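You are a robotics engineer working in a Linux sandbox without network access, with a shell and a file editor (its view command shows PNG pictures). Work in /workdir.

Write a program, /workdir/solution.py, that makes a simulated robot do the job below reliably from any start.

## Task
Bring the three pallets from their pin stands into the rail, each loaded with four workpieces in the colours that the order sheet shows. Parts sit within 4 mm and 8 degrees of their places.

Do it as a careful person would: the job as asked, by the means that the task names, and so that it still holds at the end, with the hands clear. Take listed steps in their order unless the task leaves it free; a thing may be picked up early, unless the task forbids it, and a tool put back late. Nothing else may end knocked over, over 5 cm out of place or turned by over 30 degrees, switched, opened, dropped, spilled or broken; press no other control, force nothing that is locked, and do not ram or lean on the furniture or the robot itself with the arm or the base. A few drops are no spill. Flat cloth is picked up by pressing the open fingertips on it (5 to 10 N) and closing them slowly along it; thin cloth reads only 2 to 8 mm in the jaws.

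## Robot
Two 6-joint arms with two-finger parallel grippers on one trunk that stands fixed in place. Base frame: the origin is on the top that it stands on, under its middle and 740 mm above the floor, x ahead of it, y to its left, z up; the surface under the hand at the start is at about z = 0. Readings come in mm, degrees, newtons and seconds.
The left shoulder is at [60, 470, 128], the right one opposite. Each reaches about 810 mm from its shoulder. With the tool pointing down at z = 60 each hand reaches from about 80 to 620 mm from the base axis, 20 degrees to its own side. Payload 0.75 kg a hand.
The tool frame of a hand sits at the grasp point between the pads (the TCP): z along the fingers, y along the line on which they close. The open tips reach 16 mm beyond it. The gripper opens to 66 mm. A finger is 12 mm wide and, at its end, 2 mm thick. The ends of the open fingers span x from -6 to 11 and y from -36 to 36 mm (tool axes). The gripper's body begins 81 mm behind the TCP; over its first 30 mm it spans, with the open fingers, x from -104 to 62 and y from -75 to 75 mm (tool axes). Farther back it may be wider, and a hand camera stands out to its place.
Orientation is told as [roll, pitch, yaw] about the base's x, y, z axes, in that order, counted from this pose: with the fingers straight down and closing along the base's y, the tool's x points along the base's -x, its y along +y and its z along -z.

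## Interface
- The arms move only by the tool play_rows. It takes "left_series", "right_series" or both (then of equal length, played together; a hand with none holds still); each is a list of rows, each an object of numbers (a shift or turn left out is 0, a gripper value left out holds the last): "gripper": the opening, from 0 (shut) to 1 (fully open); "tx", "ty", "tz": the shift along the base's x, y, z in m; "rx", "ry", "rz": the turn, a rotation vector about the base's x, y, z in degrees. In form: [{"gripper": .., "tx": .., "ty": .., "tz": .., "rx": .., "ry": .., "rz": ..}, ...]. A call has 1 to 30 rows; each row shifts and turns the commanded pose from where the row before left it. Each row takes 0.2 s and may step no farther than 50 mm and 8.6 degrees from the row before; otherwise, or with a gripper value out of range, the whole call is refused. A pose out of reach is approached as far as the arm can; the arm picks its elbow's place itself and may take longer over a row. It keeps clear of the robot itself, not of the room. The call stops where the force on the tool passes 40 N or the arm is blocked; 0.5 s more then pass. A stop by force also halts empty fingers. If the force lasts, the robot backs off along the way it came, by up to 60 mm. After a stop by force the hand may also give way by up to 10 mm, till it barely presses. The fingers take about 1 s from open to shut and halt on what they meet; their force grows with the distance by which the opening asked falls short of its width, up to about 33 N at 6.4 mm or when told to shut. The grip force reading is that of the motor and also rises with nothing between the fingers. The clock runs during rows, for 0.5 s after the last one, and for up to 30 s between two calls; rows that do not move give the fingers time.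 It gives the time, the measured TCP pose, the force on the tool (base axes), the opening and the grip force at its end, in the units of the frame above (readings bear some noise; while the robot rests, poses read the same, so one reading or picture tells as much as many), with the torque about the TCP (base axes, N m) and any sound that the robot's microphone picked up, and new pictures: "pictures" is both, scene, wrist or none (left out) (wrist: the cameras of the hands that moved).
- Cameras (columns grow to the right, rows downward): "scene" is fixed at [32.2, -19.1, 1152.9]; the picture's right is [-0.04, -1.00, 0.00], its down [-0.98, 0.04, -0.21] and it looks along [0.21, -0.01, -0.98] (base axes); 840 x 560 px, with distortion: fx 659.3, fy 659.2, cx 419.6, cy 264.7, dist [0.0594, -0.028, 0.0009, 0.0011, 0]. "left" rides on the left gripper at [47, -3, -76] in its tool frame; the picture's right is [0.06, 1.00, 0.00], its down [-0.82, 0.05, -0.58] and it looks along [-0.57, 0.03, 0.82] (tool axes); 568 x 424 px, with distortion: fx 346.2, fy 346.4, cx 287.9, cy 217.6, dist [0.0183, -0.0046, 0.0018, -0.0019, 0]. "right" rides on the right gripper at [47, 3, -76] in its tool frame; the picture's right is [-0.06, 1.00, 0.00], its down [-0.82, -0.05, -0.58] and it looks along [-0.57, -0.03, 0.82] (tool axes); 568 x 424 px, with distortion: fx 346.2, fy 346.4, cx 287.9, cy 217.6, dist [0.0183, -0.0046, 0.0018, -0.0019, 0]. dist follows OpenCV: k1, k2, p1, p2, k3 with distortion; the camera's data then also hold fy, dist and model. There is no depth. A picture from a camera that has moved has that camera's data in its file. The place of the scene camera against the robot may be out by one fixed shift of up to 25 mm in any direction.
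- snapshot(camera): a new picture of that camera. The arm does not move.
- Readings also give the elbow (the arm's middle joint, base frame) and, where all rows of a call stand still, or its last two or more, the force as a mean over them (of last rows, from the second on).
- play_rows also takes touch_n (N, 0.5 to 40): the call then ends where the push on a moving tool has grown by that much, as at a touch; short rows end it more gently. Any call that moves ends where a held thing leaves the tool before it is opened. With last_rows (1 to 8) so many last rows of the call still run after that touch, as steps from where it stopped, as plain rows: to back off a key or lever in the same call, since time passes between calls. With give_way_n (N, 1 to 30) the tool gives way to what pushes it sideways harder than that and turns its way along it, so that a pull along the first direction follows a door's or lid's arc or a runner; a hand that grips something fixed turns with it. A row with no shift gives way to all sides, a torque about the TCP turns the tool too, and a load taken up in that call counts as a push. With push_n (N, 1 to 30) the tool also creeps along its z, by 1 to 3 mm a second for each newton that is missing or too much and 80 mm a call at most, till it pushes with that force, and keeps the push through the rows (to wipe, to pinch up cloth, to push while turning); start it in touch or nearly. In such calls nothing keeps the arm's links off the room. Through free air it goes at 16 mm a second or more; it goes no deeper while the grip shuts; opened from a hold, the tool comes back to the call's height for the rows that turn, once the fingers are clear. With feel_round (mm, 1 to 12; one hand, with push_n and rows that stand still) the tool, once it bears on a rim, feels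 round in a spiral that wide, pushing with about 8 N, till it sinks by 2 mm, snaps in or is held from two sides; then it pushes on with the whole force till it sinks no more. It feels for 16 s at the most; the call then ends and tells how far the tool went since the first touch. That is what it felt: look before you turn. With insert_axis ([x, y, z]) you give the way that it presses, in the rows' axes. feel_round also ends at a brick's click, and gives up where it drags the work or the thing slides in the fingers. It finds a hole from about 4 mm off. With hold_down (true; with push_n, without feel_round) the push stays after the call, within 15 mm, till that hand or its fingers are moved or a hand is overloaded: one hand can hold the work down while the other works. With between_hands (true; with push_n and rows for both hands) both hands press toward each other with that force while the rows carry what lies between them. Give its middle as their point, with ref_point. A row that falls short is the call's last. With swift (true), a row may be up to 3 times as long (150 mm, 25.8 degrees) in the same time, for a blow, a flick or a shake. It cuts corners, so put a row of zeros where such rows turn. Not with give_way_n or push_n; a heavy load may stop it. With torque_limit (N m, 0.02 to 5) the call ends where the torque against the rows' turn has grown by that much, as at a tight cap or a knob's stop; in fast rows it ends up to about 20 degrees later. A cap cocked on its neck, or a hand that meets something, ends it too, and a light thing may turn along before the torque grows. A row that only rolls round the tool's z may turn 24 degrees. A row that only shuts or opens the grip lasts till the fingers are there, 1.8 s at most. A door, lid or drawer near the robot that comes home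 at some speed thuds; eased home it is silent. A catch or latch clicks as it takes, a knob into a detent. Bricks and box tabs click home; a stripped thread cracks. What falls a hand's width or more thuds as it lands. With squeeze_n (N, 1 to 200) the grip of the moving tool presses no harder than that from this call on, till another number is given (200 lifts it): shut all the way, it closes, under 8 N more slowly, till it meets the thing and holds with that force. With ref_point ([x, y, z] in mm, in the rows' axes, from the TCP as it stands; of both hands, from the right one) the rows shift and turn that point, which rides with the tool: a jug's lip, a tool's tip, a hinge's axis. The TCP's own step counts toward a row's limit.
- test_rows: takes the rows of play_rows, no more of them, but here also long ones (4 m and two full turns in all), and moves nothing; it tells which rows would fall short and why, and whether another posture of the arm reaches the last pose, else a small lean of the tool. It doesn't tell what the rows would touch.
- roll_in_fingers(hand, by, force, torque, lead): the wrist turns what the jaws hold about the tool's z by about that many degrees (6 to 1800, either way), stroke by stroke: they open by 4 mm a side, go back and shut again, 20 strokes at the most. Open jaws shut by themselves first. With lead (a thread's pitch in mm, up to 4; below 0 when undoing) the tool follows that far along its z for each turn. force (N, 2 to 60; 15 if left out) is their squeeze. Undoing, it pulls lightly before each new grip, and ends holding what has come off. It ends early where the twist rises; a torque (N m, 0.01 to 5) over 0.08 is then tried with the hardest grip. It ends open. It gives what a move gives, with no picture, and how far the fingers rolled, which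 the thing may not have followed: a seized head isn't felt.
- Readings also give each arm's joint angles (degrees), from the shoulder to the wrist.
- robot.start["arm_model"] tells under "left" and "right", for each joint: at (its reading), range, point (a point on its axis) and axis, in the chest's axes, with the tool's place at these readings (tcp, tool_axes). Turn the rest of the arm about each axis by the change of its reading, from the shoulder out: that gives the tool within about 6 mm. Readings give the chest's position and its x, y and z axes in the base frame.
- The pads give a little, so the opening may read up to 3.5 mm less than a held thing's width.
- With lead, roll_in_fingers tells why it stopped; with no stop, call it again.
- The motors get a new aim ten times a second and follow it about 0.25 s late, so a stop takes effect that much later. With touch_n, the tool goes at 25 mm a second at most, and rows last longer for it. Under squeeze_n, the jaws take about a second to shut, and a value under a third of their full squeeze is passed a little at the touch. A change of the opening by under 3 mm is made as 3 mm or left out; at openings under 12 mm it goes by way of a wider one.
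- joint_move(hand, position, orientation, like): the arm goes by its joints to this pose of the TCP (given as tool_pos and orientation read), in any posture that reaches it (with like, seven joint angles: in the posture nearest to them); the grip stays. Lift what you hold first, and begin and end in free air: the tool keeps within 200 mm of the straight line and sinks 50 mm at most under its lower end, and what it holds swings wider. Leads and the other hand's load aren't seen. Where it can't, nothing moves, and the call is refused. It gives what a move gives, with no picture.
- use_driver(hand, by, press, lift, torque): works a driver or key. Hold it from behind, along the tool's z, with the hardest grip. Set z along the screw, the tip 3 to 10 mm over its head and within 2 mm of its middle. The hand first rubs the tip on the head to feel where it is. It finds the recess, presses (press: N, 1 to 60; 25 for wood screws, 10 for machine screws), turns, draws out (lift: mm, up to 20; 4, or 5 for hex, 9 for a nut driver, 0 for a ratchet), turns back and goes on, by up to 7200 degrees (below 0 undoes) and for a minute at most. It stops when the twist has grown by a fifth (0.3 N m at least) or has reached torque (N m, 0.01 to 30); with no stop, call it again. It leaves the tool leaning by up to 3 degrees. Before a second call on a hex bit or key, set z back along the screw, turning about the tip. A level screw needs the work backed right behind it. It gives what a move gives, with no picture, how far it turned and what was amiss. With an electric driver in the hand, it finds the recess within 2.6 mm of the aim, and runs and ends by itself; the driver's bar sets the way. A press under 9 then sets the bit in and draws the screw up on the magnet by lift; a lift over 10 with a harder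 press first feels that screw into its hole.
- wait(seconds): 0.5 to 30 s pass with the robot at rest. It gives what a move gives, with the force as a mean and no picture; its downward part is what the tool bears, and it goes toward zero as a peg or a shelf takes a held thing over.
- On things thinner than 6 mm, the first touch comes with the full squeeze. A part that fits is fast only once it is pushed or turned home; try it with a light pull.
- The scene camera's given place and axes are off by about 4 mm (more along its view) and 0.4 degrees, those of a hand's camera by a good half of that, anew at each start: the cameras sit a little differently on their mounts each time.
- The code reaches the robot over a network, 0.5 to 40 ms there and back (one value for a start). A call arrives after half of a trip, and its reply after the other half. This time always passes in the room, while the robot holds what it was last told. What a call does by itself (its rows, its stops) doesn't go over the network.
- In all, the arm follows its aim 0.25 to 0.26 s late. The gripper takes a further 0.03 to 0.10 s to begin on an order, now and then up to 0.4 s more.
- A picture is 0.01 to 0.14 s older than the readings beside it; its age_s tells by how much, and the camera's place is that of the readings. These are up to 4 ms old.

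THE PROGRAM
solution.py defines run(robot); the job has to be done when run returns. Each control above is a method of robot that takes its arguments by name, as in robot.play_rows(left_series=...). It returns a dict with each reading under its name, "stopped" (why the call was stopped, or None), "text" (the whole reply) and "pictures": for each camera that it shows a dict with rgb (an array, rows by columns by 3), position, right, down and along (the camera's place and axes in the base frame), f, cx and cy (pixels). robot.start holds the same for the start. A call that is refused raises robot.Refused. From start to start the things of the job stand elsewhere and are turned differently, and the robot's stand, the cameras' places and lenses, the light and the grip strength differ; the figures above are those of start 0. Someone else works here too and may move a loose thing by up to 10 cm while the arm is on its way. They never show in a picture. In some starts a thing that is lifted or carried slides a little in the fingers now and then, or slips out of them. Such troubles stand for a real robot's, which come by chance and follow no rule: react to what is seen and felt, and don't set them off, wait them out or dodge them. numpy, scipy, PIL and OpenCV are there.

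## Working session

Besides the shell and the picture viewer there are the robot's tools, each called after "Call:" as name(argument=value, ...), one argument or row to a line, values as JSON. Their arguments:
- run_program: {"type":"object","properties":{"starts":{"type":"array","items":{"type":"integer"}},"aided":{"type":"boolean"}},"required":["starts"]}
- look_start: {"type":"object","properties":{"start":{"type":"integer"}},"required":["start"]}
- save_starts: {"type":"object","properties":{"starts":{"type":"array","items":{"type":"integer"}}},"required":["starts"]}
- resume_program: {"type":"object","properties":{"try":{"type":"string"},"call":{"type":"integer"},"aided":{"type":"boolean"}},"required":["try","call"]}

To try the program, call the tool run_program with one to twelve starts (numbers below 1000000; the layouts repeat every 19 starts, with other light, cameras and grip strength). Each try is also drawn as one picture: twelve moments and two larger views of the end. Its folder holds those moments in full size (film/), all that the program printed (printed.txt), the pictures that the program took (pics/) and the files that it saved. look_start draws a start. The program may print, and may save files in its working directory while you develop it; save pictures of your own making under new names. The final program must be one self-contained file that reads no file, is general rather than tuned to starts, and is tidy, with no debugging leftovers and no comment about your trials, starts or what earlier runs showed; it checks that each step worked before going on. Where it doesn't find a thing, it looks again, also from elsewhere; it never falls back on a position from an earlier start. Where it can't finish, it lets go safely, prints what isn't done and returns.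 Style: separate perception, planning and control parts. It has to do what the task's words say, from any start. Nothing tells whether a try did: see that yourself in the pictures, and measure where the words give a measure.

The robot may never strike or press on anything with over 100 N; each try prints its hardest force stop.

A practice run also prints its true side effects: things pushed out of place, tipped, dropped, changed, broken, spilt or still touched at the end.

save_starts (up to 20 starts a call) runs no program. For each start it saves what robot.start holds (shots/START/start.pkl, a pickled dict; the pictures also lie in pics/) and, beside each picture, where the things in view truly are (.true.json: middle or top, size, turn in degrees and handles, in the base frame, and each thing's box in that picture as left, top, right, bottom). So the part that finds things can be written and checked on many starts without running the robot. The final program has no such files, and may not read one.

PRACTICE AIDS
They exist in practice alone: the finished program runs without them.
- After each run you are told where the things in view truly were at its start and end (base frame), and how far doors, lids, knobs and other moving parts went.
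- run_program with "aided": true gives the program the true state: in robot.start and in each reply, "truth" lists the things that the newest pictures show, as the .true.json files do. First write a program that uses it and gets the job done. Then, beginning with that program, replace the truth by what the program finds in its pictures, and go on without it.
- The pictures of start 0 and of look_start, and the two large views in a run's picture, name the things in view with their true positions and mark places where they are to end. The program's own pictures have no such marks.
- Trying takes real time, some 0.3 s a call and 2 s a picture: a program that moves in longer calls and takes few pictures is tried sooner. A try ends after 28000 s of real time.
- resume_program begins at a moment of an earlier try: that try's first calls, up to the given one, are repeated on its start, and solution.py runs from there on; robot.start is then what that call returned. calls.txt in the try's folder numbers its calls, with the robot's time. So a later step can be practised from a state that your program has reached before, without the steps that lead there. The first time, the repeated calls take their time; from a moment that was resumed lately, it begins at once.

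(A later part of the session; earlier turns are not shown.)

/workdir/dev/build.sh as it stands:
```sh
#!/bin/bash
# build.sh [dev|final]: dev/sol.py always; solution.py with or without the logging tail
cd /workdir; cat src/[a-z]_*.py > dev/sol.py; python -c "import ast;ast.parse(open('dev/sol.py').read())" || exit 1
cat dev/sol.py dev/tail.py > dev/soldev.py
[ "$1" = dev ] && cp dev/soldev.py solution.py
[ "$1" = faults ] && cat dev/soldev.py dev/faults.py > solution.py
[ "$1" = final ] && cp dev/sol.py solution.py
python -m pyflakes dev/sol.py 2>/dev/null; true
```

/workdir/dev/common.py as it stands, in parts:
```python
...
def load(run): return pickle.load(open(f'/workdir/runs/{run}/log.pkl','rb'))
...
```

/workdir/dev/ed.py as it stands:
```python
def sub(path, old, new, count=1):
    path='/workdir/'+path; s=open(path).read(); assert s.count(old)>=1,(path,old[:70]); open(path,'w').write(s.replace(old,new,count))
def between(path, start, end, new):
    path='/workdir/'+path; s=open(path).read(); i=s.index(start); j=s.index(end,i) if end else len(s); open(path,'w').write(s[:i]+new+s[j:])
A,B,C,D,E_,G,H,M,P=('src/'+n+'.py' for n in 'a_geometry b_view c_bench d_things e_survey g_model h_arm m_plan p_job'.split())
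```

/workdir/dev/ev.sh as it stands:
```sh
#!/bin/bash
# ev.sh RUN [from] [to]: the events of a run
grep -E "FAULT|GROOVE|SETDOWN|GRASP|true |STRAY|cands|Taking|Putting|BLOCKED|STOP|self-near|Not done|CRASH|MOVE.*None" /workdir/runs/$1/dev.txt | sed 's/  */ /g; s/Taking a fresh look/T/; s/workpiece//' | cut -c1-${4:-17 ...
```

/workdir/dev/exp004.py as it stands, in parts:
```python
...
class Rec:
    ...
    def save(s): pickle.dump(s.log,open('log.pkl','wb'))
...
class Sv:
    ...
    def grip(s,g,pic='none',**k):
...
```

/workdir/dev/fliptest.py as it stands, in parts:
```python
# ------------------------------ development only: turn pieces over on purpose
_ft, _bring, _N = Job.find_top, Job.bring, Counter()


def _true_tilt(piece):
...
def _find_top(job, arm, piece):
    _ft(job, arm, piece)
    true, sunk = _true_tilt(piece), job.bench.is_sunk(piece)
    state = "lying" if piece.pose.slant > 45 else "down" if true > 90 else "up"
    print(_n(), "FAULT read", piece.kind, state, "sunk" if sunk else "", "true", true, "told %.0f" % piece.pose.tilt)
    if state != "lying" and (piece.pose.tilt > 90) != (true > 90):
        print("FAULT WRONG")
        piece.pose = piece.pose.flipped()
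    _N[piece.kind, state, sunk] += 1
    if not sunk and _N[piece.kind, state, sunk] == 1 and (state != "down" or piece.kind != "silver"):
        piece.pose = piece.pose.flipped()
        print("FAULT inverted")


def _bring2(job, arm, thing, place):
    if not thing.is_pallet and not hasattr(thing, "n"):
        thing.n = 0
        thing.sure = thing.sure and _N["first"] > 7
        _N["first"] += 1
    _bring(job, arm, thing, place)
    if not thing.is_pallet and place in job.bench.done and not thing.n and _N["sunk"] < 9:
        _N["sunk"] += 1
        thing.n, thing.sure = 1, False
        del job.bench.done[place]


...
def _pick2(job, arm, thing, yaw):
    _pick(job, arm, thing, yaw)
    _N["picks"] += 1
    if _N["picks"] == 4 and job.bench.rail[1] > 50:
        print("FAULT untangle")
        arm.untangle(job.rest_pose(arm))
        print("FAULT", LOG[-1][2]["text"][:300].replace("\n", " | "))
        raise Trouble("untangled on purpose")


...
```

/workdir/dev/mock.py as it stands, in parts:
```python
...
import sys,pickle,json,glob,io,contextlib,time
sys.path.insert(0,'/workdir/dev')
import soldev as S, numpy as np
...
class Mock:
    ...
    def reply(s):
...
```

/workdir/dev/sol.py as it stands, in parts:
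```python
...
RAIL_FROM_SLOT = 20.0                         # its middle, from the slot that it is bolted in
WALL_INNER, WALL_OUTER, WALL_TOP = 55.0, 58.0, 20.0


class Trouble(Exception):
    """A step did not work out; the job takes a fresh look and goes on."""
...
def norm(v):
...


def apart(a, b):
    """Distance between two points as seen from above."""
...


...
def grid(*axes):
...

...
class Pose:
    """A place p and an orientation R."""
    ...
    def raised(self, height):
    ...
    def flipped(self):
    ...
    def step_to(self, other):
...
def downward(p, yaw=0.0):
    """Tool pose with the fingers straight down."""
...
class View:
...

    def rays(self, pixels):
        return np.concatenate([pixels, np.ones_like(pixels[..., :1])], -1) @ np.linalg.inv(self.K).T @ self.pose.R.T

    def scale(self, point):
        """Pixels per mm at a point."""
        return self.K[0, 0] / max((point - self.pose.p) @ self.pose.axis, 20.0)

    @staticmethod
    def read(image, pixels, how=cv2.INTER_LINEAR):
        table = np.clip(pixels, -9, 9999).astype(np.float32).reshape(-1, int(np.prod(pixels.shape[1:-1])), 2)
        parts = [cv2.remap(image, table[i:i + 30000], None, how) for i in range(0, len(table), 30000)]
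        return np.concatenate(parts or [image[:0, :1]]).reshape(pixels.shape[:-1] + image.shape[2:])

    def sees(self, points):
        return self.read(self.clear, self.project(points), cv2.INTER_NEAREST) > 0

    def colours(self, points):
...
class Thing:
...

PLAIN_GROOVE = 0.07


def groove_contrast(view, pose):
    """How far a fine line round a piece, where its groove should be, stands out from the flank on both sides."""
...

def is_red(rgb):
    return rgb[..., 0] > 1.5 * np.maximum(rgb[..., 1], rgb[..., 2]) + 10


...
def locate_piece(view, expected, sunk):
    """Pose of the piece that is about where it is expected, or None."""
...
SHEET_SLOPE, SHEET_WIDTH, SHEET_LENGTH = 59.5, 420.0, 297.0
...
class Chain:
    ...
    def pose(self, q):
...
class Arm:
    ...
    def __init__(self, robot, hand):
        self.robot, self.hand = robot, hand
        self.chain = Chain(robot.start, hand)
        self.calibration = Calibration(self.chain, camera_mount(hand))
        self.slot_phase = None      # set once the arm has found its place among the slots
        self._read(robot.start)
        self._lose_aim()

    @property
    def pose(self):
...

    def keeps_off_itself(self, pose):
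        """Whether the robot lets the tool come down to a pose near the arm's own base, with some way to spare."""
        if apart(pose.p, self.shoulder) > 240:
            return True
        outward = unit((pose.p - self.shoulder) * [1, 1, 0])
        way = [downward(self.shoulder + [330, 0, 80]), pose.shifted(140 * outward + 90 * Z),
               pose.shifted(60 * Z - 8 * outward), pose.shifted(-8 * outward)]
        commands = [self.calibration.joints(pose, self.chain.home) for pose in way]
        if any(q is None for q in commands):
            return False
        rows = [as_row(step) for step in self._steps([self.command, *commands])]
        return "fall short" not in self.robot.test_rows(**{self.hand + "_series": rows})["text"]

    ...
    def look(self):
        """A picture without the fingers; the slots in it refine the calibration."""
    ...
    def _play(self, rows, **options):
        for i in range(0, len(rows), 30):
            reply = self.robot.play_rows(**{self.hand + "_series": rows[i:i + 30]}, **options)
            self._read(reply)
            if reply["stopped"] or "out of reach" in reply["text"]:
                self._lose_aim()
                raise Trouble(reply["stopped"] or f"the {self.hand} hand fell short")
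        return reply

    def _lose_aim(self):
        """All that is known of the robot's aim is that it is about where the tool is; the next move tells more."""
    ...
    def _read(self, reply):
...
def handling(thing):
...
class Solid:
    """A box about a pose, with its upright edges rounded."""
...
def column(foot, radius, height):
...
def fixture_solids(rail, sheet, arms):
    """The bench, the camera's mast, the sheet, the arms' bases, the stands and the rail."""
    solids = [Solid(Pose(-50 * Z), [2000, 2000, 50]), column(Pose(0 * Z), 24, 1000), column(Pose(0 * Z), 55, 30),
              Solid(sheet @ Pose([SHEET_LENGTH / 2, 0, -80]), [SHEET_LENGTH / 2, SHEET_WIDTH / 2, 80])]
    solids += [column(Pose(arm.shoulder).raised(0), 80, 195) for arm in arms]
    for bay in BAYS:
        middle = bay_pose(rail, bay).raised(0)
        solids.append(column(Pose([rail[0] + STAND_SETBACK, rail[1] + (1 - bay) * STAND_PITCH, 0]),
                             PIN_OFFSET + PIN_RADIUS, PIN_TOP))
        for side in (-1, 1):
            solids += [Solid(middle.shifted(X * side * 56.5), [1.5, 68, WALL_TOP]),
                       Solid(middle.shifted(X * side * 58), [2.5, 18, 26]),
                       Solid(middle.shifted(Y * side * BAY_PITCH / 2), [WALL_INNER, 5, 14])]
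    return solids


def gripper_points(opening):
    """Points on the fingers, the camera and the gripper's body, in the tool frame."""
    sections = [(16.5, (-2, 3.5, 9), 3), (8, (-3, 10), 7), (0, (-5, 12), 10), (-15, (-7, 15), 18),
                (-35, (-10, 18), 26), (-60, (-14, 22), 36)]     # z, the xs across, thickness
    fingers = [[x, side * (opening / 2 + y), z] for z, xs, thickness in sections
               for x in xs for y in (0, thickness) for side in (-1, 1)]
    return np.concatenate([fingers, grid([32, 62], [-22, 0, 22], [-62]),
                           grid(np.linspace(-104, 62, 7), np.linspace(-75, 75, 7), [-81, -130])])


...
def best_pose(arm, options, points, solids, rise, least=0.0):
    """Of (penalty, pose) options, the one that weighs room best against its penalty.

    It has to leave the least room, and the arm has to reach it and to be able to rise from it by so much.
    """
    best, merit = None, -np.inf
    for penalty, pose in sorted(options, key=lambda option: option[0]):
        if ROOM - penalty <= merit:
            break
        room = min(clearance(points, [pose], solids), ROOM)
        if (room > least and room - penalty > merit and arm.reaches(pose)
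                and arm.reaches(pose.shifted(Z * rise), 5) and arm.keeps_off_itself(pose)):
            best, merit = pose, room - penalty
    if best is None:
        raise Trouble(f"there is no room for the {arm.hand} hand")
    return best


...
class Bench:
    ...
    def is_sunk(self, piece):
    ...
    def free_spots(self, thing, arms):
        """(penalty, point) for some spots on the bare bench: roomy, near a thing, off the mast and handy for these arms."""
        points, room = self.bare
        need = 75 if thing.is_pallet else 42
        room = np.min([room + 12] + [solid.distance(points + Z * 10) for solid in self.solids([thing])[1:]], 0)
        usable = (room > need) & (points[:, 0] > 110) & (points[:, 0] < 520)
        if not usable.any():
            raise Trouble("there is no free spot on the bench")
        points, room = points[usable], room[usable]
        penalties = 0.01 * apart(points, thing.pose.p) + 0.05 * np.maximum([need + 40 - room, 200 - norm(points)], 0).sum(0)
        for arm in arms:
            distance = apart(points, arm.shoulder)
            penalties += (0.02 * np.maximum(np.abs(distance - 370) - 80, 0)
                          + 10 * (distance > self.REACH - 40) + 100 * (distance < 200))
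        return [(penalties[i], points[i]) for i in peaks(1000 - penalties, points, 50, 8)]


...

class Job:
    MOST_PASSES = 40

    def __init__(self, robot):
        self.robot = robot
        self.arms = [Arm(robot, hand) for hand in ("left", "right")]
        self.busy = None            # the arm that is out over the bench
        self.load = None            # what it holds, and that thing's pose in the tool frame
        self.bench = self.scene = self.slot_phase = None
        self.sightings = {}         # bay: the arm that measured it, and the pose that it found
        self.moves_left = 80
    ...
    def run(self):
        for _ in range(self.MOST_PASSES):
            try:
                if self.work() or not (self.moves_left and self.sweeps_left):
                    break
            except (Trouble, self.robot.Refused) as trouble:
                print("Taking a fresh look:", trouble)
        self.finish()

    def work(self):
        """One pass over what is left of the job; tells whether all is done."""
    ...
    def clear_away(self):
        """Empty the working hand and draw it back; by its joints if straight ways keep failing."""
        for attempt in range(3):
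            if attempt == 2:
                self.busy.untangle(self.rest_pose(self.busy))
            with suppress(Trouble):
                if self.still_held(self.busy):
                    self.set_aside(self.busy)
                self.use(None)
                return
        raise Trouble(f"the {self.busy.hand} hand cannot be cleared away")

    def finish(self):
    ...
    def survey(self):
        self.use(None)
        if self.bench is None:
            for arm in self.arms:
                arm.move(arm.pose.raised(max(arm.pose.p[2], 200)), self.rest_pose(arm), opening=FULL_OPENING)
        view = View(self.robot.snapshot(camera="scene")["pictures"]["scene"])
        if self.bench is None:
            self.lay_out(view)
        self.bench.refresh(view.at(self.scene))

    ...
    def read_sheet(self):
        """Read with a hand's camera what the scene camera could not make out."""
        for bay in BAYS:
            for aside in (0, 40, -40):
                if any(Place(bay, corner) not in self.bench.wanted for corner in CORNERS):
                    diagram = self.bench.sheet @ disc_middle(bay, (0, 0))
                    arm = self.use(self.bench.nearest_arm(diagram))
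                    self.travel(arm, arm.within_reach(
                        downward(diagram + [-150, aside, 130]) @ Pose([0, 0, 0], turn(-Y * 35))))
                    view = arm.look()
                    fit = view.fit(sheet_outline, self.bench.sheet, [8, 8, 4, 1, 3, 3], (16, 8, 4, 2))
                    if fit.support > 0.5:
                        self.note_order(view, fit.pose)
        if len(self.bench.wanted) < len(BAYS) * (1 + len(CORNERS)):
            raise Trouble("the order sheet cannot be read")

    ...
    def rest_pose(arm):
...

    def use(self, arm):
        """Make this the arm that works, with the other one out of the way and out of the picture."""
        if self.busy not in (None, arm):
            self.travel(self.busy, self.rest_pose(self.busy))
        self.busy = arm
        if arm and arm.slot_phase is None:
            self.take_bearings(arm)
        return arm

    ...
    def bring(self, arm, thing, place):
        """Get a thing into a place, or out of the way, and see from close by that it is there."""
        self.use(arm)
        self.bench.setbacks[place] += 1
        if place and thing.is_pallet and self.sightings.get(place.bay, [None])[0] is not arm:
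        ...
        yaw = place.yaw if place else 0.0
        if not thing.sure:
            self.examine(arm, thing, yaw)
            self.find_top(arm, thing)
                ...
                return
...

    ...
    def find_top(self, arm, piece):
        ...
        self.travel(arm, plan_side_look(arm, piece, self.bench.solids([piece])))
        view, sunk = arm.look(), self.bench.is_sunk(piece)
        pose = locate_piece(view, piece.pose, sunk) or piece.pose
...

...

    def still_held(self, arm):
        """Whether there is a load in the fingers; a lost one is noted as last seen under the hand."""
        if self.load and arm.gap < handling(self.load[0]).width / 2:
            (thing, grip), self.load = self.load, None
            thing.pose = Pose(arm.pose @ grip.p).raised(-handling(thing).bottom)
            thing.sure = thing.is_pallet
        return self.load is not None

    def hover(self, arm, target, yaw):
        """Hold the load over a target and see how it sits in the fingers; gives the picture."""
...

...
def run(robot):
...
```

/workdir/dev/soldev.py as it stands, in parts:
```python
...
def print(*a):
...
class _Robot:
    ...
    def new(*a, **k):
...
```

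```bash
cd /workdir; cat > tmp/e3.py <<'E'
import sys; sys.path.insert(0,'/workdir/dev')
from ed import *
sub(A,"WALL_INNER, WALL_OUTER, WALL_TOP = 55.0, 58.0, 20.0\n","""WALL_INNER, WALL_OUTER, WALL_TOP = 55.0, 58.0, 20.0    # the rail's sides
ROOM_CORNER = np.array([455.0, 640.0, 0.0])   # where the wall and the window meet, from the rail's middle
""")
sub(M,'''    """The bench, the camera's mast, the sheet, the arms' bases, the stands and the rail."""
    solids = [Solid(Pose(-50 * Z), [2000, 2000, 50]), column(Pose(0 * Z), 24, 1000), column(Pose(0 * Z), 55, 30),
''','''    """The bench, the wall, the window, the camera's mast, the sheet, the arms' bases, the stands and the rail."""
    solids = [Solid(Pose(corner + 2000 * outward), [2000] * 3)
              for corner, outward in ((0, -Z), (rail + ROOM_CORNER, X), (rail + ROOM_CORNER, Y))]
    solids += [column(Pose(0 * Z), 24, 1000), column(Pose(0 * Z), 55, 30),
''')
sub(M,"              Solid(sheet @ Pose([SHEET_LENGTH","               Solid(sheet @ Pose([SHEET_LENGTH")
sub(M,'"""Points on the fingers, the camera and the gripper\'s body, in the tool frame."""','"""Points on the fingers, the camera, the gripper\'s body and the wrist, in the tool frame."""')
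sub(M,"grid([32, 62], [-22, 0, 22], [-62]),\n","grid([32, 62], [-22, 0, 22], [-62]), grid([-45, 45], [-45, 45], [-190, -240]),\n")
sub(M,"usable = (room > need) & (points[:, 0] > 110) & (points[:, 0] < 520)","usable = (room > need) & (points[:, 0] > 110) & np.all(np.abs(points - self.rail)[:, :2] < [280, 520], 1)")
sub(M,'''    best, merit = None, -np.inf
    for penalty''','''    best, merit = None, -np.inf
    options = [(penalty + 15 * arm.bumps_near(pose), pose) for penalty, pose in options]
    for penalty''')
sub(H,'''        self._read(robot.start)
        self._lose_aim()
''','''        self.bumps = []             # poses at which it ran into something
        self._read(robot.start)
        self._lose_aim()
''')
sub(H,'''    def keeps_off_itself(''','''    def bumps_near(self, pose):
        steps = [bump.step_to(pose) for bump in self.bumps]
        return sum(apart(step, 0 * Z) < 80 and norm(step[3:]) < 35 for step in steps)

    def keeps_off_itself(''')
sub(H,'''            if reply["stopped"] or "out of reach" in reply["text"]:
                self._lose_aim()
''','''            if reply["stopped"] or "out of reach" in reply["text"]:
                if "left the tool" not in reply["text"]:
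                    self.bumps.append(self.pose)
                self._lose_aim()
''')
sub(H,'''            self._lose_aim()
            raise Trouble(f"the {self.hand} hand is held up")''','''            self.bumps.append(self.pose)
            self._lose_aim()
            raise Trouble(f"the {self.hand} hand is held up")''')
sub(D,'''PLAIN_GROOVE = 0.07


''','')
sub(D,'''def is_red(rgb):''','''def is_top_down(view, pose):
    """Whether a piece's groove shows plainly at the other end than this pose has it."""
    return groove_contrast(view, pose.flipped()) > groove_contrast(view, pose) + 0.03


def is_red(rgb):''')
between(P,"        view, sunk = arm.look(), self.bench.is_sunk(piece)","            piece.pose = piece.pose.flipped()",'''        view = arm.look()
        if is_top_down(view, locate_piece(view, piece.pose, False) or piece.pose):
''')
sub(P,"        if not thing.sure:\n","        if not (thing.sure or self.bench.is_sunk(thing)):\n")
between(P,"    @staticmethod\n    def rest_pose","    def use(",'')
sub(P,"self.rest_pose(arm)","REST[arm.hand]")
sub(P,"self.rest_pose(self.busy)","REST[self.busy.hand]",2)
sub(P,"class Job:\n    MOST_PASSES = 40\n",'''REST = {"left": downward([300, 500, 300]), "right": downward([300, -590, 260])}    # out of the scene camera's way


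class Job:
    MOST_PASSES, MOST_BUMPS = 40, 6
''')
between(P,"        for _ in range(self.MOST_PASSES):","        self.finish()",'''        for _ in range(self.MOST_PASSES):
            try:
                if self.work():
                    break
            except (Trouble, self.robot.Refused) as trouble:
                print("Taking a fresh look:", trouble)
            if not (self.moves_left and self.sweeps_left) or sum(len(arm.bumps) for arm in self.arms) >= self.MOST_BUMPS:
                break
''')
between(P,"    def still_held(","    def hover(",'''    def still_held(self, arm):
        """Whether there is a load in the fingers; a lost one is to be looked for under the hand first."""
        if self.load and arm.gap < handling(self.load[0]).width / 2:
            (thing, grip), self.load = self.load, None
            self.bench.things.insert(0, Thing(thing.kind, Pose(arm.pose @ grip.p).raised(-handling(thing).bottom), False))
        return self.load is not None

''')
sub('dev/fliptest.py',"job.rest_pose(arm)","REST[arm.hand]")
between('dev/fliptest.py',"    if not thing.is_pallet and place in job.bench.done","\n\nJob.find_top, ","")
E
python tmp/e3.py; dev/build.sh dev; grep -n "rest_pose" dev/*.py | grep -v "^dev/sol" | head -3; cd dev; (python mock.py "[7,9,1]" & python mock.py "[8,14,5]"; wait)
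```

```text
dev/jmtest.py:8:        arm.untangle(job.rest_pose(arm))
7 ['All three pallets are in the rail, loaded as the sheet shows.', 'real 21 cpu 21 calls 336 looks 61'] 16 [334 t552]    
9 ['All three pallets are in the rail, loaded as the sheet shows.', 'real 22 cpu 42 calls 333 looks 61'] 16 [331 t551]    
1 ['All three pallets are in the rail, loaded as the sheet shows.', 'real 23 cpu 64 calls 341 looks 61'] 16 [339 t553]    
8 ['All three pallets are in the rail, loaded as the sheet shows.', 'real 24 cpu 24 calls 335 looks 61'] 16 [333 t565]    
14 ['All three pallets are in the rail, loaded as the sheet shows.', 'real 23 cpu 45 calls 338 looks 61'] 16 [336 t556]    
5 ['All three pallets are in the rail, loaded as the sheet shows.', 'real 20 cpu 65 calls 337 looks 61'] 16 [335 t552]    
```

```bash
cd /workdir
dev/build.sh faults
```

```text
(no output)
```

Call:
run_program(
  starts=[26,33,25],
  aided=true,
)

```text
start 26: the program ran to its end; ended at 1561 s after 627 calls; force stops 2, the hardest at 43 N; side effects: none; picture: runs/016_start26/film.png
truly, at the start (base frame, mm): practice pallet middle [410.0, 135.0, 82.0], turned -90.0 degrees; practice pallet middle [410.0, -25.0, 82.0], turned -90.0 degrees; practice pallet middle [410.0, -185.0, 82.0], turned -90.0 degrees; tall red workpiece middle [290.0, 320.0, 19.0], turned 91.0 degrees; tall silver workpiece middle [219.0, 389.0, 19.0], turned 91.0 degrees; tall red workpiece middle [292.0, 250.0, 19.0], turned 91.0 degrees; tall black workpiece middle [222.0, 249.0, 19.0], turned 91.0 degrees; tall silver workpiece middle [289.0, 390.0, 19.0], turned 91.0 degrees; tall black workpiece middle [315.0, -404.0, 19.0], turned 75.0 degrees; tall black workpiece middle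 [221.0, 319.0, 19.0], turned 91.0 degrees; tall silver workpiece middle [266.0, -318.0, 19.0], turned 75.0 degrees; tall black workpiece middle [297.0, -471.0, 19.0], turned 75.0 degrees; tall red workpiece middle [229.0, -453.0, 19.0], turned 75.0 degrees; tall silver workpiece middle [333.0, -336.0, 19.0], turned 75.0 degrees; tall red workpiece middle [248.0, -386.0, 19.0], turned 75.0 degrees; order sheet middle [601.0, 39.0, 133.0], turned -87.0 degrees
truly, at the end (base frame, mm): practice pallet middle [259.0, -29.0, 31.0], turned -89.0 degrees; practice pallet middle [410.0, -25.0, 82.0], turned -90.0 degrees; practice pallet middle [410.0, -515.0, 28.0], turned -90.0 degrees; tall red workpiece middle [231.0, -2.0, 21.0], turned 92.0 degrees; tall silver workpiece middle [233.0, -56.0, 27.0], turned 135.0 degrees; tall red workpiece middle [292.0, 250.0, 19.0], turned 91.0 degrees; tall black workpiece middle [222.0, 249.0, 19.0], turned 91.0 degrees; tall silver workpiece middle [400.0, 286.0, 15.0], turned 21.0 degrees; tall black workpiece middle [316.0, -402.0, 19.0], turned 75.0 degrees; tall black workpiece middle [283.0, 86.0, 23.0], turned 0.0 degrees; tall silver workpiece middle [127.0, -72.0, 15.0], turned 74.0 degrees; tall black workpiece middle [298.0, -470.0, 19.0], turned 75.0 degrees; tall red workpiece middle [230.0, -451.0, 19.0], turned 75.0 degrees; tall silver workpiece middle [335.0, -338.0, 19.0], turned 76.0 degrees; tall red workpiece middle [249.0, -383.0, 19.0], turned 75.0 degrees; green supply tray middle [283.0, -393.0, 7.0], turned -105.0 degrees
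Taking a fresh look: there is no room for the right hand
Taking a fresh look: there is no room for the right hand
Taking a fresh look: the pallet is not where it was
Taking a fresh look: dropped on purpose
Taking a fresh look: there is no room for the right hand
Taking a fresh look: there is no clear way for the left hand
Taking a fresh look: the silver piece is not where it was
Taking a fresh look: the silver piece is not where it was
Taking a fresh look: dropped on purpose
Taking a fresh look: there is no clear way for the left hand
Taking a fresh look: the pallet does not go into the right bay
Taking a fresh look: the pallet does not go into the right bay
Taking a fresh look: there is no clear way for the left hand
Taking a fresh look: dropped on purpose
Taking a fresh look: there is no clear way for the left hand
Taking a fresh look: stopped in row 4 (left hand): the force on the tool passed its limit at 43 N (the readings are from
Taking a fresh look: the black piece is not where it was
Taking a fresh look: dropped on purpose
Taking a fresh look: stopped in row 7 (left hand): the force on the tool passed its limit at 40 N (the readings are from
Not done: pallet in the middle bay.
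Not done: pallet in the right bay.
Not done: red in the back left pocket of the left bay.
Not done: black in the back right pocket of the left bay.
Not done: silver in the front right pocket of the left bay.
Not done: black in the back left pocket of the middle bay.
Not done: silver in the back right pocket of the middle bay.
Not done: silver in the front left pocket of the middle bay.
Not done: black in the front right pocket of the middle bay.
Not done: silver in the back left pocket of the right bay.
Not done: red in the back right pocket of the right bay.
Not done: black in the front left pocket of the right bay.
Not done: red in the front right pocket of the right bay.
real 2618 cpu 259 calls 628 looks 181

start 33: the program ran to its end; ended at 17236 s after 5670 calls; force stops 0; side effects: none; picture: runs/016_start33/film.png
truly, at the start (base frame, mm): practice pallet middle [410.0, 235.0, 82.0], turned -90.0 degrees; practice pallet middle [410.0, 75.0, 82.0], turned -90.0 degrees; practice pallet middle [410.0, -85.0, 82.0], turned -90.0 degrees; tall red workpiece middle [312.0, 436.0, 19.0], turned 54.0 degrees; tall silver workpiece middle [297.0, 534.0, 19.0], turned 54.0 degrees; tall red workpiece middle [271.0, 380.0, 19.0], turned 54.0 degrees; tall black workpiece middle [214.0, 421.0, 19.0], turned 54.0 degrees; tall silver workpiece middle [354.0, 492.0, 19.0], turned 54.0 degrees; tall black workpiece middle [311.0, -342.0, 19.0], turned 66.0 degrees; tall black workpiece middle [256.0, 477.0, 19.0], turned 54.0 degrees; tall silver workpiece middle [276.0, -250.0, 19.0], turned 66.0 degrees; tall black workpiece middle [283.0, -406.0, 19.0], turned 66.0 degrees; tall red workpiece middle [219.0, -377.0, 19.0], turned 66.0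 degrees; tall silver workpiece middle [340.0, -278.0, 19.0], turned 66.0 degrees; tall red workpiece middle [247.0, -314.0, 19.0], turned 66.0 degrees; green supply tray middle [279.0, -328.0, 7.0], turned -114.0 degrees
truly, at the end (base frame, mm): practice pallet middle [262.0, 204.0, 31.0], turned -91.0 degrees; practice pallet middle [257.0, 77.0, 31.0], turned -90.0 degrees; practice pallet middle [261.0, -46.0, 31.0], turned -90.0 degrees; tall red workpiece middle [235.0, 231.0, 21.0], turned 51.0 degrees; tall silver workpiece middle [236.0, 178.0, 21.0], turned -109.0 degrees; tall red workpiece middle [289.0, 231.0, 21.0], turned 53.0 degrees; tall black workpiece middle [258.0, 232.0, 51.0], turned 80.0 degrees; tall silver workpiece middle [128.0, 166.0, 15.0], turned -86.0 degrees; tall black workpiece middle [234.0, -19.0, 21.0], turned 67.0 degrees; tall black workpiece middle [290.0, 177.0, 21.0], turned 50.0 degrees; tall silver workpiece middle [287.0, -19.0, 21.0], turned 66.0 degrees; tall black workpiece middle [231.0, 50.0, 21.0], turned 3.0 degrees; tall red workpiece middle [233.0, -73.0, 21.0], turned 67.0 degrees; tall silver workpiece middle [284.0, 50.0, 21.0], turned 66.0 degrees; tall red workpiece middle [287.0, -74.0, 21.0], turned 66.0 degrees; planet gear middle [285.0, -735.0, 9.0], turned -90.0 degrees
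Taking a fresh look: dropped on purpose
Taking a fresh look: dropped on purpose
Taking a fresh look: dropped on purpose
Taking a fresh look: the black piece is not where it was
Taking a fresh look: dropped on purpose
Taking a fresh look: the silver piece is not where it was
Taking a fresh look: the left hand is held up
Taking a fresh look: the left hand cannot reach that place
Taking a fresh look: the red piece is not where it was
Taking a fresh look: dropped on purpose
Taking a fresh look: the red piece is not where it was
Taking a fresh look: dropped on purpose
Taking a fresh look: stopped in row 9 (left hand): the held thing left the tool; the commanded pose is now the measured 
Taking a fresh look: there is no clear way for the left hand
Taking a fresh look: the black piece is not where it was
Taking a fresh look: the black piece is not where it was
Taking a fresh look: the black piece is not where it was
Taking a fresh look: the silver piece is not where it was
Taking a fresh look: the silver piece is not where it was
Taking a fresh look: the black piece is not where it was
Taking a fresh look: the black piece is not where it was
Taking a fresh look: the black piece is not where it was
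Taking a fresh look: the black piece is not where it was
Taking a fresh look: the silver piece is not where it was
Taking a fresh look: the black piece is not where it was
Taking a fresh look: the black piece is not where it was
Taking a fresh look: the black piece is not where it was
Taking a fresh look: the black piece is not where it was
Taking a fresh look: the black piece is not where it was
Taking a fresh look: the black piece is not where it was
Taking a fresh look: the silver piece is not where it was
Taking a fresh look: the black piece is not where it was
Taking a fresh look: the black piece is not where it was
Taking a fresh look: the black piece is not where it was
Taking a fresh look: the black piece is not where it was
Taking a fresh look: the black piece is not where it was
Taking a fresh look: the black piece is not where it was
Taking a fresh look: the black piece is not where it was
Taking a fresh look: the black piece is not where it was
Taking a fresh look: the black piece is not where it was
Not done: black in the back left pocket of the middle bay.
Not done: silver in the front left pocket of the middle bay.
real 23863 cpu 5226 calls 5671 looks 1967

start 25: the program ran to its end; ended at 2151 s after 1026 calls; force stops 0; side effects: none; picture: runs/016_start25/film.png
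truly, at the start (base frame, mm): practice pallet middle [410.0, 185.0, 82.0], turned -90.0 degrees; practice pallet middle [410.0, 25.0, 82.0], turned -90.0 degrees; practice pallet middle [532.0, -276.0, 28.0], turned -150.0 degrees; tall red workpiece middle [373.0, 416.0, 19.0], turned 69.0 degrees; tall silver workpiece middle [333.0, 506.0, 19.0], turned 69.0 degrees; tall red workpiece middle [349.0, 351.0, 19.0], turned 69.0 degrees; tall black workpiece middle [283.0, 375.0, 19.0], turned 69.0 degrees; tall silver workpiece middle [398.0, 481.0, 19.0], turned 69.0 degrees; tall black workpiece middle [311.0, -340.0, 19.0], turned 98.0 degrees; tall black workpiece middle [308.0, 441.0, 19.0], turned 69.0 degrees; tall silver workpiece middle [233.0, -280.0, 19.0], turned 98.0 degrees; tall black workpiece middle [320.0, -409.0, 19.0], turned 98.0 degrees; tall red workpiece middle [251.0, -419.0, 19.0], turned 98.0 degrees; tall silver workpiece middle [302.0, -271.0, 19.0], turned 98.0 degrees; tall red workpiece middle [242.0, -349.0, 19.0], turned 98.0 degrees; green supply tray middle [276.0, -345.0, 7.0], turned -82.0 degrees
truly, at the end (base frame, mm): practice pallet middle [260.0, 147.0, 31.0], turned -90.0 degrees; practice pallet middle [261.0, 24.0, 31.0], turned -180.0 degrees; practice pallet middle [258.0, -99.0, 31.0], turned -180.0 degrees; tall red workpiece middle [234.0, 174.0, 21.0], turned 132.0 degrees; tall silver workpiece middle [233.0, 119.0, 21.0], turned 69.0 degrees; tall red workpiece middle [287.0, 174.0, 21.0], turned 69.0 degrees; tall black workpiece middle [288.0, 120.0, 21.0], turned 69.0 degrees; tall silver workpiece middle [233.0, 52.0, 21.0], turned 68.0 degrees; tall black workpiece middle [230.0, -73.0, 21.0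], turned 98.0 degrees; tall black workpiece middle [288.0, 51.0, 21.0], turned 69.0 degrees; tall silver workpiece middle [288.0, -2.0, 21.0], turned 97.0 degrees; tall black workpiece middle [235.0, -2.0, 21.0], turned -114.0 degrees; tall red workpiece middle [700.0, -273.0, 20.0], turned 29.0 degrees; tall silver workpiece middle [286.0, -72.0, 21.0], turned 97.0 degrees; tall red workpiece middle [232.0, -126.0, 21.0], turned 98.0 degrees; blue supply tray middle [341.0, 428.0, 7.0], turned -111.0 degrees
Taking a fresh look: dropped on purpose
Taking a fresh look: dropped on purpose
Taking a fresh look: dropped on purpose
Taking a fresh look: the black piece is not where it was
Taking a fresh look: dropped on purpose
Taking a fresh look: the right hand cannot reach that place
Taking a fresh look: dropped on purpose
Taking a fresh look: the red piece is not where it was
Taking a fresh look: dropped on purpose
Not done: red in the back right pocket of the right bay.
real 4002 cpu 152 calls 1027 looks 276
```

```bash
cd /workdir
du -sh runs/016*; df -h /workdir | tail -1; dev/ev.sh 016_start26 1 999 140 | grep -v "cands\|self-near" | head -60
```

```text
331M	runs/016_start25
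222M	runs/016_start26
2.1G	runs/016_start33
/dev/vda        252G  7.3G   74G   9% /
T: there is no room for the right hand
[21 t67] STRAY pallet [ 410.6 -175.2 54.1] 3 cpu 4.4 [ 410.9 -170.7 54.2] tilt 0
T: there is no room for the right hand
T: the pallet is not where it was
[45 t140] STRAY pallet [ 438.2 224.3 3.4] 3 cpu 3.9 [ 410.8 148.0 54.0] tilt 0
[55 t163] FAULT near pallet [254.3 -21.2 75.8]
 true practice pallet [262.0, -15.0, 36.0] yaw -92.0 tilt 6
T: dropped on purpose
[59] STOP None ['left hand out of reach, approached as far as the arm can: row 9 (row 9: the arm is stretched; short by 7.0 mm and 0.0 degre
[68 t195] STRAY pallet [255.2 -22.5 0.0] 3 cpu 2.0 [ 262.3 0.7 6.2] tilt 6
T: there is no room for the right hand
[76 t222] STRAY pallet [ 436.7 -118.4 5.2] 3 cpu 6.6 None
[82 t245] STRAY pallet [ 262.3 0.7 6.2] 3 cpu 2.2 [ 262.6 0.9 5.5] tilt 6
[88 t264] STRAY pallet [ 436.7 -118.4 5.2] 3 cpu 5.9 None
[94 t286] STRAY pallet [ 262.3 0.7 6.2] 3 cpu 1.3 None
[101 t307] STRAY pallet [ 410.7 148.4 54.2] 3 cpu 0.1 None
[109 t323] STRAY black [ 216.8 299.0 18.1] 3 cpu 6.6 [ 223.8 261.0 18.6] tilt 0
[109 t323] MOVE right silver [283.2 -49.9 20.6] -> None
T: there is no clear way for the left hand
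[113 t340] MOVE right silver [ 266.9 -305.9 18.2] -> None
[120 t360] STRAY pallet [ 262.6 0.9 5.5] 3 cpu 2.2 [ 262.8 1.0 5.5] tilt 6
[120 t360] MOVE right silver [284.5 -48.2 19.0] -> None
T: the silver piece is not where it was
[126 t376] MOVE right silver [ 266.9 -305.9 18.1] -> None
[133 t396] STRAY pallet [ 262.8 1.0 5.5] 3 cpu 2.1 [ 262.8 0.9 5.6] tilt 6
[133 t396] MOVE right silver [230.6 -46.3 18.7] -> None
T: the silver piece is not where it was
[139 t412] MOVE right silver [ 266.9 -306.0 18.1] -> None
[146 t433] STRAY pallet [ 262.8 0.9 5.6] 3 cpu 2.1 [ 262.6 1.0 5.7] tilt 6
[173 t475] MOVE right silver [ 266.9 -306.0 18.1] -> None
[179 t487] SETDOWN silver piece was 1 [130.0 -60.0 15.2] tilt 0 tool yaw -0 slant 0 cpu 0.0
[199 t522] FAULT way pallet [ 318.6 -224.3 77.4]
 true practice pallet [309.0, -267.0, 43.0] yaw -89.0 tilt 7
T: dropped on purpose
[210 t548] STRAY pallet [ 410.9 -171.3 55.5] 3 cpu 0.1 None
[216 t564] STRAY pallet [ 437.0 -118.0 5.0] 3 cpu 3.5 None
[223 t587] STRAY pallet [ 410.7 148.4 54.2] 3 cpu 0.1 None
T: there is no clear way for the left hand
[224] STOP None ['left hand out of reach, approached as far as the arm can: row 17 (row 17: joint 5 at its end (1 is at the shoulder); short
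[248 t635] BLOCKED
[259 t650] BLOCKED
[269 t664] BLOCKED
T: the pallet does not go into the right bay
[269 t664] SETDOWN pallet was 7 [ 500.0 -525.0 0.0] tilt 0 tool yaw 0 slant 2 cpu 0.0
[302 t731] BLOCKED
[315 t748] BLOCKED
[325 t762] BLOCKED
T: the pallet does not go into the right bay
[325 t762] SETDOWN pallet was 0 [ 410.0 -500.0 0.0] tilt 0 tool yaw 0 slant 2 cpu 0.0
[355 t820] MOVE right pallet [243.6 -79.2 52.1] -> None
T: there is no clear way for the left hand
[356] STOP None ['left hand out of reach, approached as far as the arm can: row 17 (row 17: joint 5 at its end (1 is at the shoulder); short
[365 t849] STRAY pallet [243.6 -79.2 52.1] 3 cpu 3.3 None
[371 t869] STRAY pallet [ 410.9 -171.3 55.5] 3 cpu 0.1 None
[377 t885] STRAY pallet [ 437.0 -118.0 5.0] 3 cpu 4.2 None
[390 t912] FAULT near silver piece [229.0 -50.8 60.7]
 true practice pallet [260.0, -26.0, 31.0] yaw -90.0 tilt 0
 true tall silver  [233.0, -53.0, 28.0] yaw 130.0 tilt 44
T: dropped on purpose
[394] STOP None ['left hand out of reach, approached as far as the arm can: row 7 (row 7: the arm is stretched; short by 12.0 mm and 0.0 deg
```

```bash
cd /workdir; grep -v " mv " runs/016_start26/dev.txt | head -32 | cut -c1-130; ls runs/016_start26/pics | head -5; python - <<'E'
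import glob
from PIL import Image
f=sorted(glob.glob('runs/016_start26/pics/*scene*.png')); print(f[:3])
Image.open([x for x in f if '000' not in x][0]).save('tmp/a.png')
E
```

```text
[3 t9] SURVEY cpu 3.4 rail [ 260.8 -137.0    3.0] sheet [ 509.3   50.5    4.2] order rbrsbssbs??? done 0
      loose pallet [ 410.6 -175.2   54.1] yaw 0 tilt 0 
      loose pallet [ 438.3  224.3    3.4] yaw 1 tilt 1 
      loose pallet [ 437.5 -116.3    3.6] yaw 1 tilt 2 
      loose red [ 294.1  262.5   18.2] yaw -0 tilt 1 shade 0.63
      loose red [ 230.5 -441.3   18.3] yaw 0 tilt 1 shade 0.67
      loose red [ 248.9 -373.6   18.3] yaw 0 tilt 0 shade 0.62
      loose silver [ 334.5 -324.5   18.4] yaw 0 tilt 1 shade 0.86
      loose red [ 292.6  334.4   17.3] yaw 0 tilt 0 shade 0.62
      loose black [ 298.9 -459.1   17.1] yaw -0 tilt 0 shade 0.19
      loose black [ 316.9 -391.9   17.4] yaw -0 tilt 0 shade 0.18
      loose silver [ 266.9 -306.1   18.2] yaw 0 tilt 0 shade 0.98
      loose black [ 222.4  330.7   18.1] yaw 0 tilt 0 shade 0.34
      loose silver [ 290.0  401.3   18.5] yaw 0 tilt 1 shade 0.97
      loose silver [ 220.4  398.7   18.5] yaw -0 tilt 0 shade 1.06
      loose black [ 216.7  298.7   17.9] yaw 0 tilt 0 shade 0.05
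[5 t18]   look take_bearings right cpu 0.0
[5 t18]    bay [ 268.8 -260.0    3.0] expected [ 260.8 -261.0    3.0]
[5 t18]    cal take_bearings True [-6.5 10.3  6.5] [ 54.0  29.0  15.0] /10
[7 t25]    cal look True [-3.4  1.0 -0.8] [-0.0  4.0  0.0] /10
[7 t25]   look take_bearings right cpu 0.1
[9 t32]    cal look True [-0.1 -1.2  0.7] [-2.0  4.0  0.0] /10
[9 t32]   look take_bearings right cpu 0.1
[11 t37]    cal look True [ 0.4  2.7 -5.9] [-5.0  7.0  0.0] /10
[11 t37]   look read_sheet right cpu 0.1
[11 t37] MOVE right pallet [ 437.5 -116.3    3.6] -> the middle bay
[11 t37] MOVE right pallet [ 437.5 -116.3    3.6] -> the middle bay
[13 t42]    cal look True [ 0.1  0.1 -1.1] [ 1.0 -1.0 -0.0] /10
[13 t42]   look sight_bay right cpu 0.0
[13 t42]    bay [ 266.8 -139.8    3.0] expected [ 260.8 -137.0    3.0]
[13 t42]    cal sight_bay True [ 0.0  2.8  0.0] [ 0.0  0.0  0.0] /10
Taking a fresh look: there is no room for the right hand
000_left.json
000_left.png
000_right.json
000_right.png
000_scene.json
['runs/016_start26/pics/000_scene.png', 'runs/016_start26/pics/004_scene.png', 'runs/016_start26/pics/021_scene.png']
```

View /workdir/tmp/a.png

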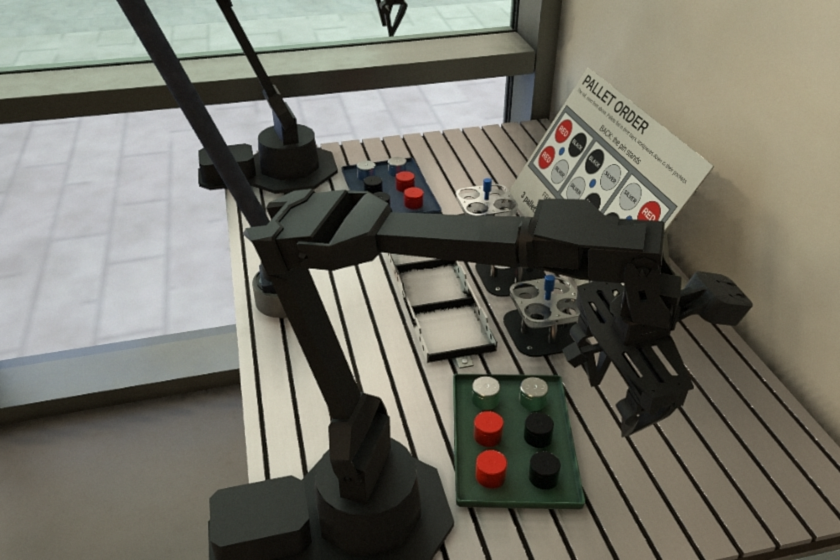

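Call:
save_starts(
  starts=[20,21,22,23,24,26,27,28,31,32,34,35,36,37,39,40,41,42,43,44],
)

```text
shots/20: start.pkl, pics/000_scene.true.json, pics/000_right.true.json, pics/000_left.true.json
shots/21: start.pkl, pics/000_scene.true.json, pics/000_right.true.json, pics/000_left.true.json
shots/22: start.pkl, pics/000_scene.true.json, pics/000_right.true.json, pics/000_left.true.json
shots/23: start.pkl, pics/000_scene.true.json, pics/000_right.true.json, pics/000_left.true.json
shots/24: start.pkl, pics/000_scene.true.json, pics/000_right.true.json, pics/000_left.true.json
shots/26: start.pkl, pics/000_scene.true.json, pics/000_right.true.json, pics/000_left.true.json
shots/27: start.pkl, pics/000_scene.true.json, pics/000_right.true.json, pics/000_left.true.json
shots/28: start.pkl, pics/000_scene.true.json, pics/000_right.true.json, pics/000_left.true.json
shots/31: start.pkl, pics/000_scene.true.json, pics/000_right.true.json, pics/000_left.true.json
shots/32: start.pkl, pics/000_scene.true.json, pics/000_right.true.json, pics/000_left.true.json
shots/34: start.pkl, pics/000_scene.true.json, pics/000_right.true.json, pics/000_left.true.json
shots/35: start.pkl, pics/000_scene.true.json, pics/000_right.true.json, pics/000_left.true.json
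shots/36: start.pkl, pics/000_scene.true.json, pics/000_right.true.json, pics/000_left.true.json
shots/37: start.pkl, pics/000_scene.true.json, pics/000_right.true.json, pics/000_left.true.json
shots/39: start.pkl, pics/000_scene.true.json, pics/000_right.true.json, pics/000_left.true.json
shots/40: start.pkl, pics/000_scene.true.json, pics/000_right.true.json, pics/000_left.true.json
shots/41: start.pkl, pics/000_scene.true.json, pics/000_right.true.json, pics/000_left.true.json
shots/42: start.pkl, pics/000_scene.true.json, pics/000_right.true.json, pics/000_left.true.json
shots/43: start.pkl, pics/000_scene.true.json, pics/000_right.true.json, pics/000_left.true.json
shots/44: start.pkl, pics/000_scene.true.json, pics/000_right.true.json, pics/000_left.true.json
```

```bash
cd /workdir; rm -rf runs/016_start33/pics; cat > dev/cams.py <<'E'
import json,glob,numpy as np,sys
rows={}
for f in glob.glob('/workdir/shots/*/pics/*scene.json')+glob.glob('/workdir/runs/*/pics/000_scene.json'):
    d=f.split('/')[3]; n=int(d.split('start')[-1]); j=json.load(open(f)); rows[n]=j
for n,j in sorted(rows.items(),key=lambda r:r[1]['position'][2]):
    print(n,np.round(j['position']).astype(int).tolist(),'f',round(j.get('f',j.get('fx'))),end=' | ')
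E
python dev/cams.py
```

```text
26 [-24, -1081, 852] f 777 | 32 [31, 546, 910] f 626 | 13 [29, -480, 932] f 592 | 44 [59, 547, 946] f 601 | 36 [-25, -473, 946] f 587 | 25 [-38, -411, 955] f 631 | 37 [-37, -207, 1042] f 667 | 34 [-106, 144, 1043] f 703 | 49 [77, 270, 1062] f 647 | 21 [-45, 145, 1064] f 727 | 41 [-88, 150, 1065] f 725 | 35 [-13, -166, 1070] f 651 | 4 [-52, -76, 1071] f 626 | 2 [62, 187, 1074] f 683 | 15 [5, 162, 1076] f 621 | 28 [-47, -115, 1080] f 659 | 7 [79, -135, 1080] f 649 | 12 [65, -227, 1081] f 588 | 23 [-17, -81, 1081] f 624 | 9 [-42, -84, 1086] f 663 | 40 [50, -144, 1087] f 661 | 17 [-46, 37, 1090] f 692 | 39 [-168, 149, 1090] f 723 | 18 [51, 8, 1093] f 692 | 24 [-34, 155, 1097] f 679 | 42 [45, 125, 1097] f 589 | 22 [10, -112, 1098] f 667 | 30 [38, -8, 1100] f 678 | 38 [71, 192, 1103] f 539 | 10 [-87, 36, 1105] f 636 | 11 [-123, -79, 1107] f 667 | 20 [-126, -87, 1107] f 620 | 57 [62, 91, 1114] f 629 | 3 [53, -33, 1116] f 678 | 5 [17, 85, 1117] f 715 | 14 [36, 60, 1131] f 713 | 8 [-48, 72, 1152] f 711 | 0 [32, -19, 1153] f 659 | 43 [-394, -1066, 1314] f 777 | 31 [-87, -333, 1383] f 777 | 16 [-77, -294, 1396] f 777 | 19 [-86, -296, 1397] f 777 | 29 [-118, 132, 1406] f 777 | 27 [-294, 124, 1439] f 777 | 6 [-175, -33, 1442] f 777 | 1 [-190, 73, 1458] f 777 | 
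```

```bash
cd /workdir
python - <<'E'
from PIL import Image
import glob
W=Image.new('RGB',(3*560,2*373))
for k,i in enumerate((26,43,32,44,36,27)):
    W.paste(Image.open(f'shots/{i}/pics/000_scene.png').resize((560,373)),(k%3*560,k//3*373))
W.save('tmp/a.png')
E
```

```text
(no output)
```

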